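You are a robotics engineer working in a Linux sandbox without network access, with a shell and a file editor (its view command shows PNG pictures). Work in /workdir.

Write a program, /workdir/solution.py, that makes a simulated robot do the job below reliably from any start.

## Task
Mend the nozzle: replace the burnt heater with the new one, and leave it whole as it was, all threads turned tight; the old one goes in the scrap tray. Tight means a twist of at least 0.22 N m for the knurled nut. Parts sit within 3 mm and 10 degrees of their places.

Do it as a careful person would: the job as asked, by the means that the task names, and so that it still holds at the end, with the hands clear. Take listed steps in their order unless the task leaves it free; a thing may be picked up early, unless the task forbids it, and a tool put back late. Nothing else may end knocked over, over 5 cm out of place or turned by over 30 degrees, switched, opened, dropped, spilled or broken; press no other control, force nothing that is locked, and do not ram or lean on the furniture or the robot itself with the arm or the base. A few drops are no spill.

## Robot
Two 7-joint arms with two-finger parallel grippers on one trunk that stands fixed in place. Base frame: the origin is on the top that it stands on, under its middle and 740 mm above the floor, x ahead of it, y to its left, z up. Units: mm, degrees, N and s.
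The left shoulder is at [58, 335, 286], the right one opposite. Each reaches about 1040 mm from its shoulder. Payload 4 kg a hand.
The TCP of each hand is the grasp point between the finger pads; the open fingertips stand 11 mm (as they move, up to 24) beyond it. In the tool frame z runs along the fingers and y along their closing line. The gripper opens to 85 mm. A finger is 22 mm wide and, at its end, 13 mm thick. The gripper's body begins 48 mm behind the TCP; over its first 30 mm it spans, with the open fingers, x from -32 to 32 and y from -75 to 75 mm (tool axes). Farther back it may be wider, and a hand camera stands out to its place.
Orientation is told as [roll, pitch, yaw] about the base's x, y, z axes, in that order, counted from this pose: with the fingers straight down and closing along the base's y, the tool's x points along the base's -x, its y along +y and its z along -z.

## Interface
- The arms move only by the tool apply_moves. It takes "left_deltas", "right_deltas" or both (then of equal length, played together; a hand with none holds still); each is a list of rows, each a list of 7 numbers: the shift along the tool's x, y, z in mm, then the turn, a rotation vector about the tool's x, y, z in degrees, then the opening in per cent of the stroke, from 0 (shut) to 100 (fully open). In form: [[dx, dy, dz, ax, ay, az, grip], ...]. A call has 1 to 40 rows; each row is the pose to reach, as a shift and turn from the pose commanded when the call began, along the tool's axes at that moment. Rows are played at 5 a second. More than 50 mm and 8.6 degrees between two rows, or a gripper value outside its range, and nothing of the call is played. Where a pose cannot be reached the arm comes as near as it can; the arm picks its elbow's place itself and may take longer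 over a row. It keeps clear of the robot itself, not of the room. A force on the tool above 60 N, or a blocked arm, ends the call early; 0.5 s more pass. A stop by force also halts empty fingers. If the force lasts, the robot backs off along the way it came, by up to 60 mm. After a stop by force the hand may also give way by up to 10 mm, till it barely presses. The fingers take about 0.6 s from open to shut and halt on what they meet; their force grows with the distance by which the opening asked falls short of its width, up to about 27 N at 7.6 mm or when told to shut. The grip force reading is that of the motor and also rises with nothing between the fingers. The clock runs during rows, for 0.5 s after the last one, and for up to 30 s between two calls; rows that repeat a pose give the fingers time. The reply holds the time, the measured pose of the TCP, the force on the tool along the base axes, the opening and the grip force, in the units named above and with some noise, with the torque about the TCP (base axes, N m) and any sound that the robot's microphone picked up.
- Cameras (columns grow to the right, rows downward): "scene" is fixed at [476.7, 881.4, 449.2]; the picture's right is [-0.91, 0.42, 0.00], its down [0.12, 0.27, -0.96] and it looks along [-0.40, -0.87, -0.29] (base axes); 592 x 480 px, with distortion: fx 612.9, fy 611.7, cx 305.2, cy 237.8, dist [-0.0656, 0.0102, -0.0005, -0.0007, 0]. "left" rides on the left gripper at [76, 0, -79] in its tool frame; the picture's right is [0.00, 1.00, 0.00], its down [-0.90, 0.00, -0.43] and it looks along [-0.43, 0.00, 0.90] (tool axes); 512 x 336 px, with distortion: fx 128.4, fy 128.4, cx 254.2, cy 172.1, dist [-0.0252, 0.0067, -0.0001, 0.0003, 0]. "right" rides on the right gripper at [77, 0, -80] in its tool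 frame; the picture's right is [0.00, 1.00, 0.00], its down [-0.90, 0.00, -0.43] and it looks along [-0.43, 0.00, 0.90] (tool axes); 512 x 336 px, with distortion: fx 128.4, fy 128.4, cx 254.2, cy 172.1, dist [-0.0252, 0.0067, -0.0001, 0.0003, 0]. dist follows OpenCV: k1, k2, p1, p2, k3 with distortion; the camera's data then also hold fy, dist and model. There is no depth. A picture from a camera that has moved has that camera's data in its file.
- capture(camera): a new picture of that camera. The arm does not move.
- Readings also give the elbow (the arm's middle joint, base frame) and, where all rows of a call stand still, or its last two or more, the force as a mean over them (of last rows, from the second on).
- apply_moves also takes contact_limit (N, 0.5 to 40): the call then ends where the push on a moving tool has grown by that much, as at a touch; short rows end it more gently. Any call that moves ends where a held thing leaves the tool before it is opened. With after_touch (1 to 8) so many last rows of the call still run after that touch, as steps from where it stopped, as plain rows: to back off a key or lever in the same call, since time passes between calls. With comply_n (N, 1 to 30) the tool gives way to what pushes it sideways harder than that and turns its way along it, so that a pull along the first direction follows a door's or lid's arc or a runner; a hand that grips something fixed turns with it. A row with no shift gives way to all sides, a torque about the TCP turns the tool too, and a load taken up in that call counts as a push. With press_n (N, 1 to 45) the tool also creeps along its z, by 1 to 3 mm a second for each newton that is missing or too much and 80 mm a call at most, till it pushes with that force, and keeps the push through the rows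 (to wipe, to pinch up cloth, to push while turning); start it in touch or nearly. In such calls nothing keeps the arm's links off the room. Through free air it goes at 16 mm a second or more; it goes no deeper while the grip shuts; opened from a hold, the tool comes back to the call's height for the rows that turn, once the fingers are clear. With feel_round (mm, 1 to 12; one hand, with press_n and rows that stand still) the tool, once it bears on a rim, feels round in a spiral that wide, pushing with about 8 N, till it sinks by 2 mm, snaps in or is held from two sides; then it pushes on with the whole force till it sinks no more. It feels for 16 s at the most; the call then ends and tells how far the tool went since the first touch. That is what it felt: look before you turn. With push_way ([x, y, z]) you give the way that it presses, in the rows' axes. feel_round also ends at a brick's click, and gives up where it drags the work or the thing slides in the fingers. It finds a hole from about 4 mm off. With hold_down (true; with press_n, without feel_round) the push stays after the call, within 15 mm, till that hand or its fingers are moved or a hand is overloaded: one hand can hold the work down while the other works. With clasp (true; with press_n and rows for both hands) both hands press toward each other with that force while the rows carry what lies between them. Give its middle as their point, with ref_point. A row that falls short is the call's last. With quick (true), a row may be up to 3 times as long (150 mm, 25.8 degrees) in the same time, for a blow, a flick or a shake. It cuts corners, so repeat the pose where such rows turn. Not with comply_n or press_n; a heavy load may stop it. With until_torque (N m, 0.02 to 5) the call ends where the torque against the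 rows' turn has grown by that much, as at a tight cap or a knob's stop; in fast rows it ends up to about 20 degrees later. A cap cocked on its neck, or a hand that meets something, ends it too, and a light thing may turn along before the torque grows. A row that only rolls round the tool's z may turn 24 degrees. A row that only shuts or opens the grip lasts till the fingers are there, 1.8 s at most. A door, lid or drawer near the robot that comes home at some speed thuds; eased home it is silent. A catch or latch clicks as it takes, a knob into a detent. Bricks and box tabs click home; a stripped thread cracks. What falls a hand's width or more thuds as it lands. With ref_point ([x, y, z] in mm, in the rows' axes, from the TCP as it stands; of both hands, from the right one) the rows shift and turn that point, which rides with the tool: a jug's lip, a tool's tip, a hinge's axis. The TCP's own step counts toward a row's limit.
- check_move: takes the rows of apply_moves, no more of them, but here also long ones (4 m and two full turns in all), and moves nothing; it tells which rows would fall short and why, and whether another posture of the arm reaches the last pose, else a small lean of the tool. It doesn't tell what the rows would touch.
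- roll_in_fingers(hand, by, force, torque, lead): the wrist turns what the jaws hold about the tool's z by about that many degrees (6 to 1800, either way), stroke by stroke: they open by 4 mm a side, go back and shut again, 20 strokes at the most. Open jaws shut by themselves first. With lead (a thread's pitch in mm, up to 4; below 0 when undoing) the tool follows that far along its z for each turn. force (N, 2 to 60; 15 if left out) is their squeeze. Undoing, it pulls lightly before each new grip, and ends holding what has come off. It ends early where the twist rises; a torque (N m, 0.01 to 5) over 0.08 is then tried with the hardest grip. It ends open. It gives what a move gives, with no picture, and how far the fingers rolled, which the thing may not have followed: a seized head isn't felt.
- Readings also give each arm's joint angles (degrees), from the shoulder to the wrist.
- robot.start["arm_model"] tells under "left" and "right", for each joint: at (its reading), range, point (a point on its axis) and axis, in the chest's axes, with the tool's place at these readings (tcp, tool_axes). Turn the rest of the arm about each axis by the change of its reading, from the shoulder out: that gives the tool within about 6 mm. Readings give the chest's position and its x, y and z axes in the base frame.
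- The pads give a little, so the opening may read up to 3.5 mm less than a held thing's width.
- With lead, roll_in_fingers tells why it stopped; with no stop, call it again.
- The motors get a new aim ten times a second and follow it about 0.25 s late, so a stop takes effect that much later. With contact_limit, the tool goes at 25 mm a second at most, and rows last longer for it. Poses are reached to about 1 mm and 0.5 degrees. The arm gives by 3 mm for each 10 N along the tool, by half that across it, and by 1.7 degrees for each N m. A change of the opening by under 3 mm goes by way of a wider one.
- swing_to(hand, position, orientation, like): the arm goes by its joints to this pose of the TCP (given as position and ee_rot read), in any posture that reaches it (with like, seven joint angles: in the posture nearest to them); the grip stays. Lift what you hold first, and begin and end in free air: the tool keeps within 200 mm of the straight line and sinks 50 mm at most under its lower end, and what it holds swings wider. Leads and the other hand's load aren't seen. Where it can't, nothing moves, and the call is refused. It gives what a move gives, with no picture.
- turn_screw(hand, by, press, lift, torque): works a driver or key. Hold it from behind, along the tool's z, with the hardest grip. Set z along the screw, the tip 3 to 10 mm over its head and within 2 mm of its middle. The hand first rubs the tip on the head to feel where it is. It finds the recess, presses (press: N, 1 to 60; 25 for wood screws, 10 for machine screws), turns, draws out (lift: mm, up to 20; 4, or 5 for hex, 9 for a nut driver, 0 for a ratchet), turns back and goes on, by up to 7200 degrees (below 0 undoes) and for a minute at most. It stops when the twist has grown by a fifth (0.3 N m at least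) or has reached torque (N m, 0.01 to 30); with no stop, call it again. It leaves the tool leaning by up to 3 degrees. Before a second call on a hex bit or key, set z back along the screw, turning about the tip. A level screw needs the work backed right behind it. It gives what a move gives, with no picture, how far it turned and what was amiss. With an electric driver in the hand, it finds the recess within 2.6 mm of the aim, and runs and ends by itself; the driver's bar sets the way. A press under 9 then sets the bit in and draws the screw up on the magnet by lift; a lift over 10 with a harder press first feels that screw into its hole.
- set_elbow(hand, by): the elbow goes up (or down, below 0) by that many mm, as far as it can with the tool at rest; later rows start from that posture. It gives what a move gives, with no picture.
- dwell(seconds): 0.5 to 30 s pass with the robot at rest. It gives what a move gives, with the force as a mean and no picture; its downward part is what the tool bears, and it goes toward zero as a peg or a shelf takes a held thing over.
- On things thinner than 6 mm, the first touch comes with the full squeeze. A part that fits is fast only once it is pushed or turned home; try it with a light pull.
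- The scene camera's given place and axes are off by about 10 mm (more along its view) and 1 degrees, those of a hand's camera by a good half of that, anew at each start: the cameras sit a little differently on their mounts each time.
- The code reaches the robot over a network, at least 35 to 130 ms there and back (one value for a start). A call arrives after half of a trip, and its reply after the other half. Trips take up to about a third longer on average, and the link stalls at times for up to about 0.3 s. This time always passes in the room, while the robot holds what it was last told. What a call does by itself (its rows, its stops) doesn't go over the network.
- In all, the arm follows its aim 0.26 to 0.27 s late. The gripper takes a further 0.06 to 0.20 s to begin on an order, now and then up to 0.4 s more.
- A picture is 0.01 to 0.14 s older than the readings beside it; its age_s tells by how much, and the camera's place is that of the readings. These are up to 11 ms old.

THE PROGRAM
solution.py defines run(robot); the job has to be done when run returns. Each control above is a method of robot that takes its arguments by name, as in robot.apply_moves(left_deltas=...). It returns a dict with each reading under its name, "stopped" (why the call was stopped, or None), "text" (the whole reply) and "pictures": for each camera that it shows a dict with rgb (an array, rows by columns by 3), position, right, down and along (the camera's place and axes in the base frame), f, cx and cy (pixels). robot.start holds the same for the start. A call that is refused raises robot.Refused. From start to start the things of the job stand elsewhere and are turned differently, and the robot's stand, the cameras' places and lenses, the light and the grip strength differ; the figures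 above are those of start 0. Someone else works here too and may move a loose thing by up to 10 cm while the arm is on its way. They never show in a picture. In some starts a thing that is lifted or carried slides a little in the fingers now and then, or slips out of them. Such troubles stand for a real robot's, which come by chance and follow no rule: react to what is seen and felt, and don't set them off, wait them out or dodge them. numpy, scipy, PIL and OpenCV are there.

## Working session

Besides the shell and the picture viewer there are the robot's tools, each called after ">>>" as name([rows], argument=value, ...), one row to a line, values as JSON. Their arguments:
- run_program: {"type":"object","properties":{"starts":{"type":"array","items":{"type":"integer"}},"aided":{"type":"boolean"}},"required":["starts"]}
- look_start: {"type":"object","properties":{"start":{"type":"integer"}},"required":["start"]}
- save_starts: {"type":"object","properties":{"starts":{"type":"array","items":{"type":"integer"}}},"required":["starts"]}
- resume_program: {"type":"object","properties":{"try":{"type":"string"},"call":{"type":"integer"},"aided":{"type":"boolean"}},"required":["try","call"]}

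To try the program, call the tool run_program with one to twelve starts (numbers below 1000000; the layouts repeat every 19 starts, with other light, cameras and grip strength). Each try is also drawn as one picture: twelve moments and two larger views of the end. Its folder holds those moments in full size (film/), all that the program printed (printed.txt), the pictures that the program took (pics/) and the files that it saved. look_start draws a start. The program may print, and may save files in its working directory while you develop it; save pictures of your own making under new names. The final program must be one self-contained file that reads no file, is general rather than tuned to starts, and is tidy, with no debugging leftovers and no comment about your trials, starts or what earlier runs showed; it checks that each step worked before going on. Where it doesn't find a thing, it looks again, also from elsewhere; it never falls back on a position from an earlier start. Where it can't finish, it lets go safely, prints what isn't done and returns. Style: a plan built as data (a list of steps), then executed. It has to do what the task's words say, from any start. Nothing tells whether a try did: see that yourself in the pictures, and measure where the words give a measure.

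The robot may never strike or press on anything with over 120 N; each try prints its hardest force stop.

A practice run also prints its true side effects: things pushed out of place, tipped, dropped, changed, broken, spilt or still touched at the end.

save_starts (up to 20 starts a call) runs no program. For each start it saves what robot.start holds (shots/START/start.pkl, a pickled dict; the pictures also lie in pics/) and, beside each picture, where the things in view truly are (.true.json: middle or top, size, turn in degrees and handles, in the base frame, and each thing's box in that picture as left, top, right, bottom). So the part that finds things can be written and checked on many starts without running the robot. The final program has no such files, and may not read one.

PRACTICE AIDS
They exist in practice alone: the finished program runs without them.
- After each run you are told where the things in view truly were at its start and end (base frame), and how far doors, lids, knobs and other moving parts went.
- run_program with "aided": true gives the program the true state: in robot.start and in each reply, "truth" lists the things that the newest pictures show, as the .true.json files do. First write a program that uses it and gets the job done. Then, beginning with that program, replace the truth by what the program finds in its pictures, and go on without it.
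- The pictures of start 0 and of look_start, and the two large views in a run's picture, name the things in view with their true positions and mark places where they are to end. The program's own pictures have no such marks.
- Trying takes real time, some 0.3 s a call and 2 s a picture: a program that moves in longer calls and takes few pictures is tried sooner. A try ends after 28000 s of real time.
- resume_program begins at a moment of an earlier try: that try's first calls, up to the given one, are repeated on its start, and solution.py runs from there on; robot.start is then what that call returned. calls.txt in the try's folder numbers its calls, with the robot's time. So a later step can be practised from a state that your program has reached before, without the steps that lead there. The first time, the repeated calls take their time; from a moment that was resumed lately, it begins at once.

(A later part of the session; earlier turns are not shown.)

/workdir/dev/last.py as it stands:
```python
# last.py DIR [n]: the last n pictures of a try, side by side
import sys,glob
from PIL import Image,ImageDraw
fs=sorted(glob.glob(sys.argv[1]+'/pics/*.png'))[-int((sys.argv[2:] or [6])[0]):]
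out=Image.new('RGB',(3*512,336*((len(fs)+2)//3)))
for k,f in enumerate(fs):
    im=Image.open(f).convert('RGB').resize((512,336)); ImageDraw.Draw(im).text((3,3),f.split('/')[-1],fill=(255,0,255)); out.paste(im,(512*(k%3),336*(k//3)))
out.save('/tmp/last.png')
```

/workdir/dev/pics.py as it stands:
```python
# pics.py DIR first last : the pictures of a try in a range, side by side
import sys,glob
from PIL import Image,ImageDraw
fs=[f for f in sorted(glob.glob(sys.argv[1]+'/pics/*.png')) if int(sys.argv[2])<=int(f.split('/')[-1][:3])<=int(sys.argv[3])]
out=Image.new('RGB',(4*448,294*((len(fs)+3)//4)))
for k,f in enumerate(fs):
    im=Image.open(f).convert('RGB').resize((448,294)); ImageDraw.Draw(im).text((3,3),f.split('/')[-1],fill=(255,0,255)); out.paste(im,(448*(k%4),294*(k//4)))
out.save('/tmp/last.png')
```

```bash
cd /workdir && cat src/e_plan.py
```

```text
# ---------------------------------------------------------------- the bench, and ways to move a part on it

YAWS = np.arange(0.0, 360.0, 10.0)
TILTS = np.array([0.0, 15.0, -15.0, 30.0, -30.0, 45.0, 60.0])
RIGHTING_GRIPS = [(0, 45), (0, 60), (180, -45), (180, -30)]
SHIFTING_TILTS = (0, 15, -15, 30, -30, 45, -45, 60)
UNEXPLORED, LOOSE_THINGS = (block(at(), (-900, -900, 0), (900, 900, top)) for top in (275, 60))
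WALLS = [block(at(yaw=turn), (510, -1500, 0), (900, 1500, 1500)) for turn in (0, 180)]  # as seen from the post
NO_WAY = -1000.0

Move = namedtuple('Move', 'score arm grip goal place')


def hover_height(pose, place):
    """How far a part has to rise from where it stands before it can go sideways."""
    return POST_TOP + 12 - pose[2, 3] if place == 'post' else 70.0


def merit(margin):
    return np.where(margin >= 1, np.minimum(margin, 24) + margin / 50, NO_WAY)


def feasible(moves):
    return [move for move in moves if move.score > NO_WAY / 2]


def best_of(moves, purpose):
    if not feasible(moves):
        raise Trouble(f'no arm has room to {purpose}')
    return max(moves, key=lambda move: move.score)


class Bench:
    """What is known of the things on the bench, and of the room that they leave."""

    def __init__(self, arms):
        self.arms = arms
        self.worker = self.work_yaws = None
        self.things = things_of_the_job()
        self.tray, self.leaflet = self.things['scrap tray'], self.things['leaflet']
        self.bumps, self.barred, self.ground = [], [], []
        self.slack = 0.0  # how much of the usual clearance may be given up to get at a part

    @property
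    def post(self):
        return self.things['nozzle'].pose

    @property
    def centre(self):
        """The foot of the post or, while that is unknown, a point before the robot."""
        return np.array([100.0, 0, 0]) if self.post is None else place_of(self.post)

    def seat(self, part):
        return raised(self.post, part.seat)

    def by_post(self, point, within):
        return norm((point - self.centre)[:2]) < within

    def over(self, thing, half, point):
        """Whether a point is above the rectangle, of half sizes as given, on which a thing stands."""
        return not thing.lost and np.all(np.abs(carry(np.linalg.inv(thing.pose), [point])[0, :2]) < half[:2])

    def in_tray(self, part, pose):
        return self.over(self.tray, TRAY, part.middle(pose))

    def floor(self, point):
        """The height at which a part comes to rest at a point; close to the nozzle's plate, it leans on that."""
        if self.over(self.things['nozzle'], np.add(PLATE, 13), point):
            return PLATE[2]
        return TRAY_FLOOR * self.over(self.tray, TRAY, point)

    def solids(self, without=None, over_post=False):
        """All that stands on the bench, but for one thing and, if asked, all that is on the post."""
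        solids = MAST + self.bumps + [solid for arm in self.arms for solid in pedestal(arm.shoulder)]
        left_out = ['hand'] + ['post'] * over_post + ['tray'] * self.tray.lost
        for thing in self.things.values():
            if not (thing is without or thing.lost or thing.place in left_out):
                solids += placed(thing.shape, thing.pose)
        return solids

    def obstacles(self, arm, without=None, over_post=False):
        """The solids, the walls and the other arm, which is taken to be at rest."""
        other, = (a for a in self.arms if a is not arm)
        rest = other.rest_pose()
        resting = arm_solids(other.shoulder, posture(other.shoulder, rest)[1], rest) + hand_solids(rest, STROKE)
        walls = [] if self.post is None else placed(WALLS, self.post)
        return self.solids(without, over_post) + resting + walls + [UNEXPLORED] * self.leaflet.lost

    def unless_barred(self, arm, tools, margins):
        """The margins, lessened near poses that the arm has failed to reach, and negative for poses like those."""
        for tool in (tool for who, tool in self.barred if who is arm):
            near = norm(place_of(tools - tool)[..., :2]) < 30
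            margins = np.where(near, np.minimum(margins, 0.5 + margins / 2), margins)
            margins = np.where(near & (norm(norm((tools - tool)[..., :3, :3])) < 0.55), -1, margins)
        return margins

    def lookout(self, target, distance, used, arms):
        """A move to a pose from which a hand's camera sees a point, away from the camera places used so far."""
        tilts, further = TILTS[:5, None], np.array([0, 60, 160])[:, None, None]
        tools = tool_pose(*target, YAWS, tilts) @ at(z=-distance - further)
        eyes = place_of(tools @ CAMERA)
        novelty = np.min([norm(eyes - eye) / (distance + 110) for eye in used] + [np.full(eyes.shape[:3], 0.8)], 0)
        seen = in_sight(eyes, target + 0.3 * (eyes - target), self.solids())
        cost = 0.4 * np.abs(tilts) + 0.5 * further - 60 * (novelty + seen)
        moves = []
        for arm in arms:
            margins = arm.room(tools, arm.clear_width, self.obstacles(arm) + [LOOSE_THINGS], arm.load)
            scores = merit(self.unless_barred(arm, tools, margins) - 6) - cost - 30 * (arm is not self.worker)
            moves.append(Move(scores.max(), arm, None, tools.reshape(-1, 4, 4)[np.argmax(scores)], None))
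        return best_of(moves, 'look from another side')

    def margins(self, arm, part, poses, grip, place):
        """The arm's margin when it has a grip on a part at the poses, all at one spot, and on the way up from there."""
        spot = np.reshape(poses, (-1, 4, 4))[0]
        heights = np.linspace(0, hover_height(spot, place), 3 + (place == 'post'))
        way_up = np.array([raised(poses @ grip, height) for height in heights])
        margins = arm.room(way_up, part.opening(grip), self.obstacles(arm, part, place == 'post')).min(0)
        slack = self.slack * (place != 'post' and norm(place_of(spot - part.pose)) < 1)
        return self.unless_barred(arm, poses @ grip, margins + slack)

    def grip_scores(self, part, pose, place, arms, tilts):
        """How good each arm, tilt and yaw is for holding a part that stands at a pose."""
        scores, poses = np.full((2, len(TILTS), len(YAWS)), NO_WAY), at(*place_of(pose), YAWS)
        for arm, (index, tilt) in product(arms, enumerate(TILTS[:tilts])):
            cost = 0.3 * abs(tilt) + 8 * (arm is not self.worker)
            scores[self.arms.index(arm), index] = merit(self.margins(arm, part, poses, part.grip(tilt), place)) - cost
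        return scores

    def outline(self):
        """Hull of the feet of all that is known to stand, or to have stood, on the bench."""
        circle = carry(spin('z', YAWS), [(1.0, 0, 0)])[:, 0]
        corners = np.array([(x, y, 0) for x in (-1, 1) for y in (-1, 1)])
        feet = [arm.shoulder + 47 * circle for arm in self.arms] + [point + 10 * circle for point in self.ground]
        feet += [48 * circle, carry(self.post, corners * PLATE), carry(self.tray.pose, corners * TRAY),
                 carry(self.leaflet.pose, corners * (210, 0, 0))]
        return cv2.convexHull(np.vstack(feet)[:, :2].astype(np.float32))

    def spots(self, part, place):
        """Spots in the tray or on the bench where a part can stand, each with its cost, the best first."""
        if place == 'tray':
            return [(self.tray.pose @ at(x, y, TRAY_FLOOR), np.hypot(x, y) / 5) for x in (0, -20, 20) for y in (0, -6, 6)]
        steps = np.arange(-360, 361, 12.0)
        spots = carry(self.post, [(x, y, 0) for x in steps for y in steps])
        outline = self.outline()
        inside = np.array([cv2.pointPolygonTest(outline, (x, y), True) for x, y, _ in spots]) - part.radius
        solids = self.solids(part) + [block(self.tray.pose, np.negative(TRAY), TRAY)]
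        gap = np.min([distance_to(solids, spots + (0, 0, z)) for z in (3, 50, 100)], 0) - part.reach
        cost = 0.04 * norm(spots - self.centre) - 0.4 * np.minimum(gap, 32) - 0.2 * np.minimum(inside, 30)
        if part.height > part.radius:  # it may roll, so it is kept back from the bench's edge, to which the fork points
            cost += 0.1 * np.maximum(dot(spots - self.centre, self.post[:3, 0]), -70)
        chosen = []
        for index in np.argsort(cost):
            if gap[index] > 10 and inside[index] > -20 and all(norm(spots[index] - spots[k]) > 30 for k in chosen):
                chosen.append(index)
        return [(at(*spots[index]), cost[index] - cost[chosen[0]]) for index in chosen[:45]]

    def settings_down(self, part, takings, place, stance, onward=None):
        """The moves begun as takings, ended in a stance at a place, with room there for one of the onward takings."""
        moves = []
        for spot, cost in self.spots(part, place) if takings else []:
            goals, after = spot @ at(yaw=YAWS) @ stance, np.inf
            if onward is not None:
                after = np.max([self.margins(arm, part, goals, grip, place) for _, arm, grip, *_ in onward], 0)
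            for first, arm, grip, *_ in takings:
                margins = np.minimum(self.margins(arm, part, goals, grip, place), after)
                scores = merit(margins) - cost - np.abs(wrap(yaw_of(goals @ grip) - yaw_of(arm.aim))) / 90
                score = min(scores.max(), first) + (scores.max() + first) / 10 - 5 * (arm is not self.worker)
                moves.append(Move(score, arm, grip, goals[np.argmax(scores)], place))
        return feasible(moves)

    def move_from_hand(self, arm, place):
        """The best move for a part that is held already: to the tray if that is its place, or else to the bench."""
        part, held = arm.part, [Move(30, arm, np.linalg.inv(arm.hold), None, None)]
        if part.fallen:
            return self.righting_move(part, place, held)
        moves = self.settings_down(part, held * (place == 'tray'), 'tray', at())
        return best_of(moves or self.settings_down(part, held, 'bench', at()), f'put the {part.name} down')

    def takings(self, part, moves):
        """Those of the moves for which the arm has room to take a fallen part, also beside its plug; the best first."""
        takings, plug = [], MAST + placed(part.shape[1:], part.pose)
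        for _, arm, grip, *_ in moves:
            if arm.room(part.pose @ grip, part.opening(grip), plug) > 0:
                score = merit(self.margins(arm, part, part.pose, grip, 'bench')) - 6 * abs(grip[2, 1])
                takings.append(Move(score, arm, grip, None, None))
        return sorted(feasible(takings), key=lambda move: -move.score)[:6]

    def righting_move(self, part, place, held=()):
        """The best move for a fallen part: into the tray if that is its place, towards standing, or to more room."""
        def begun(grips):
            return [Move(0, arm, part.fallen_grip(*grip), None, None) for arm, grip in product(self.arms, grips)]

        turns, lying, turned = range(0, 360, 30 if part.pose[2, 2] < -0.5 else 90), *map(part.stance_after, (0, 90))
        righting = [move for move in begun(RIGHTING_GRIPS) if self.settings_down(part, [move], 'bench', turned)]
        if righting and part.pose[2, 2] < -0.5 and not (held or part.key == 'plug'):  # it can be tipped to any side
            poses = part.pose @ at(yaw=YAWS)
            room = np.max([self.margins(arm, part, poses, grip, 'bench') for _, arm, grip, *_ in righting], 0)
            part.pose = poses[np.argmax(room)]
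        shifting = held or self.takings(part, begun(product(turns, SHIFTING_TILTS)))
        moves = self.settings_down(part, shifting, 'tray', lying) if place == 'tray' else []
        if not moves:
            turning = self.settings_down(part, held or self.takings(part, righting), 'bench', turned)
            turning = sorted(turning, key=lambda move: -move.score)[:6]
            moves = list(islice((move for move in turning if self.leads_on(part, move, place)), 1))
        moves = moves or righting and self.settings_down(part, shifting, 'bench', lying, righting)
        return best_of(moves or self.settings_down(part, held, 'bench', lying), f'stand the {part.name} up')

    def leads_on(self, part, move, place):
        """Whether a further move towards its place can be found for a part after this one."""
        pose, part.pose = part.pose, move.goal
        try:
            return bool(self.next_move(part, place))
        except Trouble:
            return False
        finally:
            part.pose = pose

    def goals(self, part, place):
        """Where the part may end, each with the scores of the grips there."""
        if place == 'post':
            return [(self.seat(part), self.grip_scores(part, self.seat(part), place, [self.worker], 1))]
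        arms, tilts = (self.arms, len(TILTS)) if place == 'tray' else ([self.worker], 1)
        return [(spot, self.grip_scores(part, spot, place, arms, tilts) - cost) for spot, cost in self.spots(part, place)]

    def next_move(self, part, place):
        """The best move that brings a part to its place, or else to a spot from which it can be brought there."""
        def hops(start, end):
            """Scores by turn of the part, arm, tilt and yaw at the start."""
            turns = np.arange(len(YAWS))
            return np.array([np.minimum(start, np.roll(end, -k, -1)) - abs(wrap(YAWS[k])) / 90 for k in turns])

        def best(scores, goal, goal_place):
            turn, arm, tilt, yaw = np.unravel_index(np.argmax(scores), scores.shape)
            grip = spin('z', YAWS[yaw] - yaw_of(part.pose)) @ part.grip(TILTS[tilt])
            if not (keyed and goal_place == 'post'):
                goal = at(*place_of(goal), yaw_of(part.pose) + YAWS[turn])
            return Move(scores.max(), self.arms[arm], grip, goal, goal_place)

        if part.fallen:
            return self.righting_move(part, place)
        keyed = bool(part.key) and place == 'post'
        needed = round((yaw_of(self.post) - yaw_of(part.pose)) / 10) % len(YAWS)
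        allowed = np.where(keyed & (np.arange(len(YAWS)) != needed), NO_WAY, 0.0)
        arms = [self.worker] if part.place == 'post' else self.arms
        start = self.grip_scores(part, part.pose, part.place, arms, len(TILTS))
        goals = self.goals(part, place)
        moves = [best(hops(start, end) + allowed[:, None, None, None], goal, place) for goal, end in goals]
        if max(move.score for move in moves) < 0:
            ends = np.max([end for _, end in goals], 0)
            for spot, cost in self.spots(part, 'bench'):
                middle = self.grip_scores(part, spot, 'bench', self.arms, len(TILTS))
                onward = hops(middle, ends).max((1, 2, 3))
                onward = np.roll(onward[::-1], needed + 1) if keyed else np.full(len(YAWS), onward.max())
                first = hops(start, middle)
                both = np.minimum(first, onward[:, None, None, None]) + (first + onward[:, None, None, None]) / 10
                moves.append(best(both - cost / 2 - 14, spot, 'bench'))
        return best_of(moves, f'bring the {part.name} to the {place}')

    def choose_worker(self):
        """Take the arm with the most room at the post, and note the yaws through which it can turn there."""
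        nut, runs = self.things['nut'], []
        for arm in self.arms:
            margins = np.minimum(self.margins(arm, nut, at(*self.centre[:2], NUT_HOME, YAWS), nut.grip(0), 'post'), 40)
            runs += [(arm, first, np.roll(margins, -k)[:count])
                     for k, first in enumerate(YAWS) for count in range(6, 28)]
        self.worker, first, margins = max(runs, key=lambda run: np.sum(run[2]) if min(run[2]) >= 4 else min(run[2]))
        if min(margins) < 1:
            raise Trouble('neither arm has room to work on the nozzle')
        self.work_yaws = first + YAWS[:len(margins)]
```

```bash
cd /workdir && grep -v check_move runs/056_start261/calls.txt | awk '$1>=170 && $1<=470' | cut -c1-200; ls runs/056_start261/pics | grep png | tr '\n' ' '
```

```text
170 439.4 s apply_moves
171 460.8 s apply_moves
172 462.8 s apply_moves
173 464.9 s apply_moves
174 467.1 s apply_moves
175 468.6 s apply_moves
176 472.2 s apply_moves
178 474.5 s apply_moves
180 474.8 s capture
181 476.0 s apply_moves
182 479.7 s apply_moves
183 481.7 s apply_moves
184 484.6 s apply_moves
185 484.7 s capture
187 495.3 s apply_moves
188 495.4 s capture
190 503.9 s apply_moves
192 504.1 s capture
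193 505.4 s apply_moves
194 509.1 s apply_moves
195 510.7 s apply_moves
196 513.0 s apply_moves
198 516.3 s apply_moves
199 516.4 s capture
200 517.4 s apply_moves
201 523.8 s apply_moves
202 525.2 s apply_moves
203 529.2 s apply_moves
204 530.8 s apply_moves
205 532.1 s apply_moves
206 532.2 s capture
231 541.5 s apply_moves
256 552.3 s apply_moves
257 553.5 s apply_moves
264 555.5 s apply_moves
271 561.4 s apply_moves
278 567.1 s apply_moves
285 573.1 s apply_moves
292 575.3 s apply_moves
299 581.1 s apply_moves
306 586.8 s apply_moves
313 592.3 s apply_moves
320 594.0 s apply_moves
327 599.6 s apply_moves
334 605.2 s apply_moves
341 611.1 s apply_moves
348 613.1 s apply_moves
355 618.7 s apply_moves
362 624.1 s apply_moves
369 629.4 s apply_moves
376 631.2 s apply_moves
377 642.1 s swing_to
378 642.2 s capture
380 655.1 s apply_moves
381 660.0 s apply_moves
382 660.1 s capture
384 676.6 s apply_moves
385 681.4 s apply_moves
387 688.2 s apply_moves
388 688.4 s capture
390 703.8 s apply_moves
392 712.6 s apply_moves
393 716.5 s apply_moves
394 716.6 s capture
396 729.0 s apply_moves
397 729.1 s capture
399 749.7 s apply_moves
400 750.9 s apply_moves
402 752.1 s apply_moves
403 757.6 s apply_moves
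404 759.8 s apply_moves
405 762.9 s apply_moves
407 766.6 s apply_moves
408 766.8 s capture
409 767.9 s apply_moves
410 772.8 s apply_moves
411 775.5 s apply_moves
412 775.6 s capture
414 778.7 s apply_moves
416 778.9 s capture
417 780.1 s apply_moves
418 783.8 s apply_moves
419 785.4 s apply_moves
420 787.6 s apply_moves
422 790.9 s apply_moves
423 791.0 s capture
424 792.0 s apply_moves
425 797.1 s apply_moves
426 798.6 s apply_moves
427 801.7 s apply_moves
428 805.0 s apply_moves
429 808.5 s apply_moves
430 811.0 s apply_moves
431 814.0 s apply_moves
432 816.8 s apply_moves
433 820.2 s apply_moves
434 822.7 s apply_moves
435 825.8 s apply_moves
436 828.3 s apply_moves
437 831.4 s apply_moves
438 832.9 s apply_moves
439 835.9 s apply_moves
440 838.3 s apply_moves
441 841.8 s apply_moves
442 844.0 s apply_moves
443 846.7 s apply_moves
444 849.2 s apply_moves
445 852.5 s apply_moves
447 855.2 s apply_moves
448 857.8 s set_elbow
450 858.1 s capture
451 859.3 s apply_moves
452 863.0 s apply_moves
453 864.6 s apply_moves
454 866.7 s apply_moves
456 869.7 s apply_moves
457 869.8 s capture
458 870.8 s apply_moves
459 874.8 s apply_moves
460 877.0 s apply_moves
462 880.5 s apply_moves
464 880.8 s capture
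465 882.0 s apply_moves
466 885.6 s apply_moves
467 887.3 s apply_moves
468 889.4 s apply_moves
470 892.7 s apply_moves
000_left.png 000_right.png 000_scene.png 004_right.png 006_right.png 011_left.png 013_left.png 016_left.png 017_scene.png 023_left.png 027_left.png 031_left.png 034_left.png 039_left.png 043_left.png 048_left.png 057_right.png 122_left.png 127_left.png 138_left.png 142_left.png 153_left.png 158_left.png 169_left.png 173_left.png 177_left.png 185_left.png 189_left.png 194_left.png 201_left.png 214_left.png 219_left.png 223_left.png 227_left.png 235_left.png 242_left.png 418_scene.png 422_left.png 429_right.png 436_left.png 439_left.png 451_left.png 455_left.png 459_left.png 467_left.png 495_left.png 502_left.png 510_left.png 517_left.png 
```

```bash
cd /workdir && cat dev/build.sh; cat dev/logx.py | head -80; cat dev/lg.sh; grep -n "def posture" -A32 src/a_geom.py; grep -n "def joint_room" -A12 src/a_geom.py
```

```text
#!/bin/bash
# build.sh final|shadow [extra dev files]
cd /workdir
case $1 in
final) cat src/*.py > solution.py;;
shadow) cat src/*.py dev/logx.py dev/shadow.py ${@:2} > solution.py;;
esac
python -c "import ast;ast.parse(open('solution.py').read())"


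# ================= dev only
import builtins, pickle, time
_log = open('log.txt', 'w')
def log(*a): builtins.print(*a, file=_log, flush=True)
class Spy:
    """wraps the robot: logs calls, saves pictures with the truth"""
    def __init__(s, robot):
        s.r = robot; s.start = robot.start; s.Refused = robot.Refused; s.n = 0; s.t0 = time.time(); s.last = dict(robot.start); s.calls = 0; s.truth = {}
        s.note(robot.start)
        pickle.dump(robot.start, open('start.pkl', 'wb'))
    def note(s, r):
        for t in r.get('truth', []):
            if 'centre' in t or t['name']=='scrap tray':
                o = s.truth.get(t['name']); s.truth[t['name']] = t
    def __getattr__(s, name):
        def f(**kw):
            t = time.time()
            if 'onstate' in s.__dict__: s.onstate()
            try: r = getattr(s.r, name)(**kw)
            except s.Refused as e:
                s.calls += 1
                log('   #%d REFUSED' % s.calls, name, str(e)[:300]); raise
            s.calls += 1; s.note(r)
            if name == 'capture':
                pickle.dump(dict(r, readings={k: v for k, v in s.last.items() if k not in ('pictures', 'text', 'truth', 'arm_model')}, known=dict(s.truth), tag=getattr(s, 'tag', None) if 'tag' in s.__dict__ else None), open('snap%03d_%s.pkl' % (s.n, kw['camera']), 'wb'))
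                log('   #%d snap%03d_%s' % (s.calls, s.n, kw['camera'])); s.n += 1
            elif name == 'check_move':
                if 'fall short' in r['text']: log('   #%d check' % s.calls, r['text'][r['text'].find('('):][:70])
            else:
                s.last.update(r)
                h = kw.get('hand') or [k[:-7] for k in kw if k.endswith('_deltas')][0]
                ex = {k: v for k, v in r.items() if not k.startswith(('left', 'right', 'chest')) and k not in ('text', 'truth', 'pictures', 'stopped', 'time_s') and not k.startswith('stopped')}
                log(('   #%d %s %s t%.0f/%.0f p%s r%s F%s T%.2f w%.1f q%s %s %s' % (s.calls, name[:5], h[0], r['time_s'], time.time() - s.t0, r[h + '_position'], r[h + '_ee_rot'], r.get(h + '_mean force', r[h + '_wrist_force']), r[h + '_wrist_torque'][2], r[h + '_grip_width'], [round(q) for q in r[h + '_joint angles']], (r['stopped'] or '').replace('stopped in row', 'STOP').replace('; the commanded pose is now the measured one', '').replace(' (left hand)', '').replace(' (right hand)', '').replace('the force on the tool changed by as much as was asked; the commanded pose now lies on the row\'s line, as far along as the tool got', 'touch'), ex or '')).replace(',', ''))
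            return r
        return f
#!/bin/bash
# lg.sh run [width]: the log without plain moves
grep -vE '^   #[0-9]+ (apply|swing|set_e)[^S]*$|^   #[0-9]+ snap' /workdir/runs/$1*/log.txt | sed -E "s/'name': '[a-z ]*', //; s/'size': [^]]*\], //; s/, 'foot_top_z[^}]*//; s/  +/ /g; s/\{'head pan[^}]*\}//; s/'(centre|yaw|tilt)': //g; s/\.0([],}])/\1/g; s/ F\[[^]]*\]//; s/^ #[0-9]+ check \(row [0-9]+: ([^;(]*).*/ check \1/; s/ [0-9.]+s$//" | uniq -c | sed -E 's/^ +1 //' | cut -c1-${2:-210}
160:def posture(shoulder, poses, swivel=0.0):
161-    """Joint angles, elbows and wrists for tool poses, the elbow swung from upright by swivel."""
162-    side = np.sign(shoulder[1])
163-    wrist = place_of(poses) - HAND * poses[..., :3, 2]
164-    span = norm(wrist - shoulder)[..., None]
165-    out = (wrist - shoulder) / span
166-    up = unit(np.array([0, 0, 1.0]) - out[..., 2:] * out)
167-    up = np.cos(np.radians(swivel)) * up + np.sin(np.radians(swivel)) * np.cross(out, up)
168-    along = np.clip((UPPER_ARM ** 2 - FOREARM ** 2 + span ** 2) / (2 * span), -UPPER_ARM + 0.01, UPPER_ARM - 0.01)
169-    upper = along * out + np.sqrt(UPPER_ARM ** 2 - along ** 2) * up
170-    lower = wrist - shoulder - upper
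171-
172-    def aim(frame, direction, prefer):
173-        """Roll and bend that point a frame's z along a direction, the roll within 90 degrees of prefer."""
174-        x, y, z = np.moveaxis(np.einsum('...ji,...j->...i', frame[..., :3, :3], direction), -1, 0)
175-        roll, bend = np.degrees(np.arctan2(y, x)), np.degrees(np.arctan2(np.hypot(x, y), z))
176-        flip = np.abs(wrap(roll - prefer)) > 90 if prefer is not None else False
177-        roll, bend = wrap(roll + 180 * flip), np.where(flip, -bend, bend)
178-        return frame @ spin('z', roll) @ spin('y', bend), roll, bend
179-
180-    frame, q1, q2 = aim(np.eye(4), upper, np.degrees(np.arctan2(out[..., 1], out[..., 0])))
181-    frame, q3, q4 = aim(frame, lower, None)
182-    frame, q5, q6 = aim(frame, poses[..., :3, 2], 0.0)
183-    q7 = wrap(yaw_of(np.swapaxes(frame, -1, -2) @ poses) - 180)
184-    joints = np.stack([-side * q1, q2, side * q3, q4, side * q5, q6, side * q7], -1)
185-    return joints, shoulder + upper, wrist
186-
187-
188-def joint_room(joints):
189-    """Degrees left to the nearest joint's comfortable limit, or to where the elbow or the wrist would bend backwards."""
190-    limits = np.array([165, 100, 165, 143, 165, 112, 150])
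191-    wrist_bend = joints[..., 5] * np.cos(np.radians(joints[..., 4]))
192-    return np.min([np.min(limits - np.abs(joints), -1), joints[..., 3] - 20, wrist_bend - 8], 0)
188:def joint_room(joints):
189-    """Degrees left to the nearest joint's comfortable limit, or to where the elbow or the wrist would bend backwards."""
190-    limits = np.array([165, 100, 165, 143, 165, 112, 150])
191-    wrist_bend = joints[..., 5] * np.cos(np.radians(joints[..., 4]))
192-    return np.min([np.min(limits - np.abs(joints), -1), joints[..., 3] - 20, wrist_bend - 8], 0)
193-
194-
195-def arm_solids(shoulder, elbow, tool):
196-    wrist = place_of(tool @ at(z=-HAND))
197-    joints = [drum(at(*point), radius, -radius, radius) for point, radius in ((elbow, 62), (wrist, 52))]
198-    return joints + [rod(shoulder, elbow, 52), rod(elbow, wrist, 48), drum(tool, 45, -HAND, -60)]
199-
200-
```

```bash
cd /workdir && python dev/pics.py runs/056_start261 214 467; cat runs/056_start261/pics/242_left.json; cat runs/056_start261/pics/235_left.json
```

```text
{"position": [207.6, -179.0, 207.8], "right": [0.8992, -0.4375, -0.006], "down": [-0.3925, -0.8124, 0.4313], "along": [-0.1936, -0.3855, -0.9021], "f": 128.4, "cx": 254.2, "cy": 172.1, "fy": 128.4, "dist": [-0.0252, 0.0067, -0.0001, 0.0003, 0], "model": "radial", "age_s": 0.025}{"position": [103.1, -225.3, 302.2], "right": [0.3404, 0.9403, -0.0002], "down": [0.8474, -0.3067, 0.4334], "along": [0.4074, -0.1477, -0.9012], "f": 128.4, "cx": 254.2, "cy": 172.1, "fy": 128.4, "dist": [-0.0252, 0.0067, -0.0001, 0.0003, 0], "model": "radial", "age_s": 0.016}
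```

View /tmp/last.png

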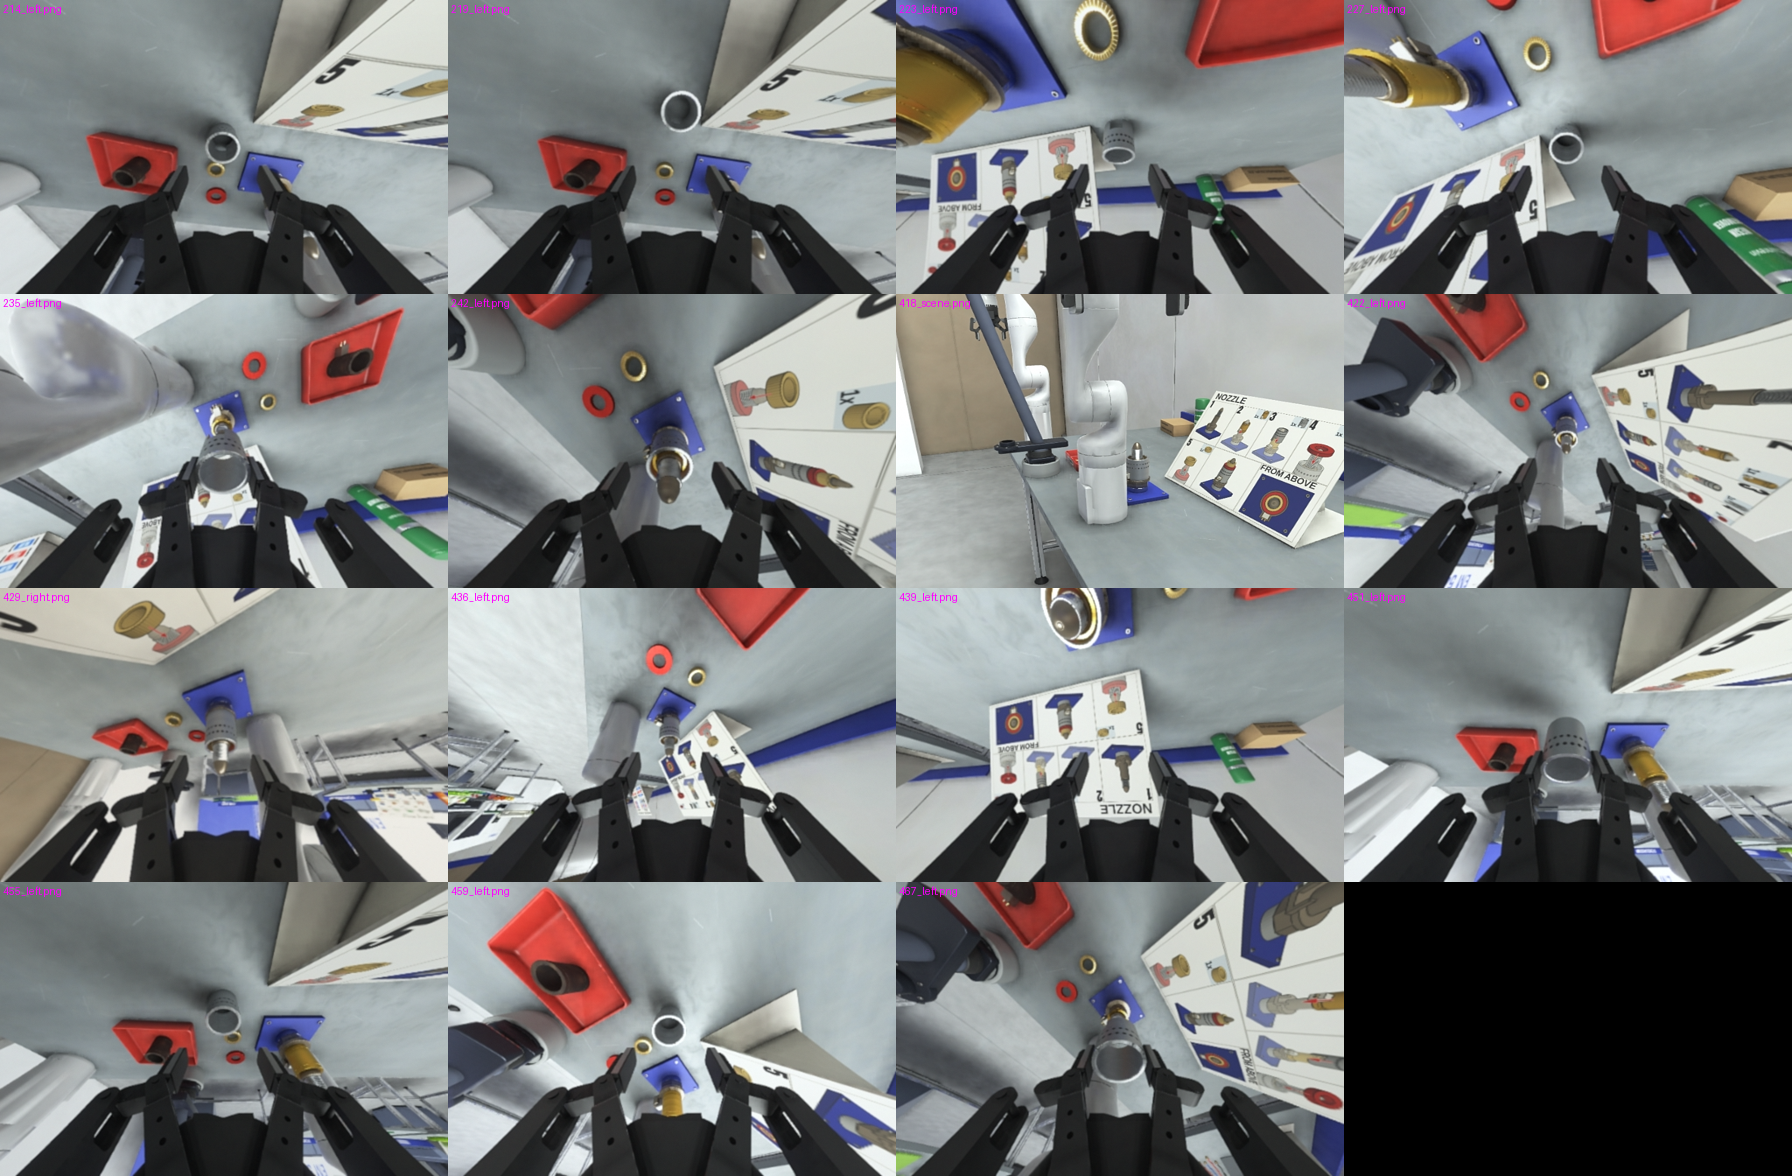

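```bash
cd /workdir && ls runs/056_start260/pics | grep png | tr '\n' ' '; tail -75 runs/056_start260/calls.txt | cut -c1-100 | tr '\n' ';'; python dev/last.py runs/056_start260 12
```

```text
000_left.png 000_right.png 000_scene.png 004_left.png 006_left.png 011_right.png 013_right.png 016_right.png 017_scene.png 022_right.png 026_right.png 029_right.png 035_right.png 039_right.png 042_right.png 087_right.png 092_right.png 104_right.png 108_right.png 120_right.png 124_right.png 135_right.png 140_right.png 156_right.png 163_right.png 167_right.png 175_left.png 184_left.png 188_left.png 196_right.png 201_right.png 208_right.png 214_right.png 218_scene.png 222_right.png 226_right.png 230_right.png 236_right.png 241_right.png 245_right.png 252_right.png 257_right.png 261_right.png 268_right.png 279_right.png 283_right.png 287_right.png 291_right.png 298_right.png 315_right.png 323_right.png 330_right.png 337_right.png 286 685.2 s apply_moves;287 685.3 s check_move;288 685.4 s capture;289 686.6 s apply_moves;290 690.2 s apply_moves;291 691.8 s apply_moves;292 693.9 s apply_moves;293 694.0 s check_move;294 696.6 s apply_moves;295 696.7 s capture;296 697.7 s apply_moves;297 701.0 s apply_moves;298 703.2 s apply_moves;299 703.4 s check_move;300 703.5 s check_move;301 703.6 s check_move;302 703.7 s check_move;303 707.5 s apply_moves;304 709.8 s apply_moves;305 711.0 s apply_moves;306 711.1 s check_move;307 711.2 s check_move;308 711.3 s check_move;309 711.4 s check_move;310 711.5 s check_move;311 711.6 s check_move;312 715.1 s apply_moves;313 717.3 s apply_moves;314 718.5 s apply_moves;315 718.6 s check_move;316 718.7 s check_move;317 718.8 s check_move;318 719.0 s check_move;319 719.1 s check_move;320 719.2 s check_move;321 722.6 s apply_moves;322 725.0 s apply_moves;323 728.0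 s apply_moves;324 731.0 s apply_moves;325 736.1 s apply_moves;326 738.9 s apply_moves;327 743.9 s apply_moves;328 746.7 s apply_moves;329 747.8 s apply_moves;330 751.9 s apply_moves;331 754.7 s apply_moves;332 755.9 s apply_moves;333 760.7 s apply_moves;334 763.5 s apply_moves;335 764.9 s apply_moves;336 769.2 s apply_moves;337 772.0 s apply_moves;338 773.2 s apply_moves;339 778.0 s apply_moves;340 780.8 s apply_moves;341 786.1 s apply_moves;342 788.9 s apply_moves;343 793.9 s apply_moves;344 796.7 s apply_moves;345 801.5 s apply_moves;346 804.3 s apply_moves;347 809.2 s apply_moves;348 814.0 s apply_moves;349 818.8 s apply_moves;350 824.3 s apply_moves;351 827.5 s apply_moves;352 838.8 s apply_moves;353 842.5 s apply_moves;354 843.6 s apply_moves;355 846.6 s apply_moves;356 847.8 s apply_moves;357 850.1 s apply_moves;358 850.3 s check_move;359 859.1 s apply_moves;360 863.5 s apply_moves;
```

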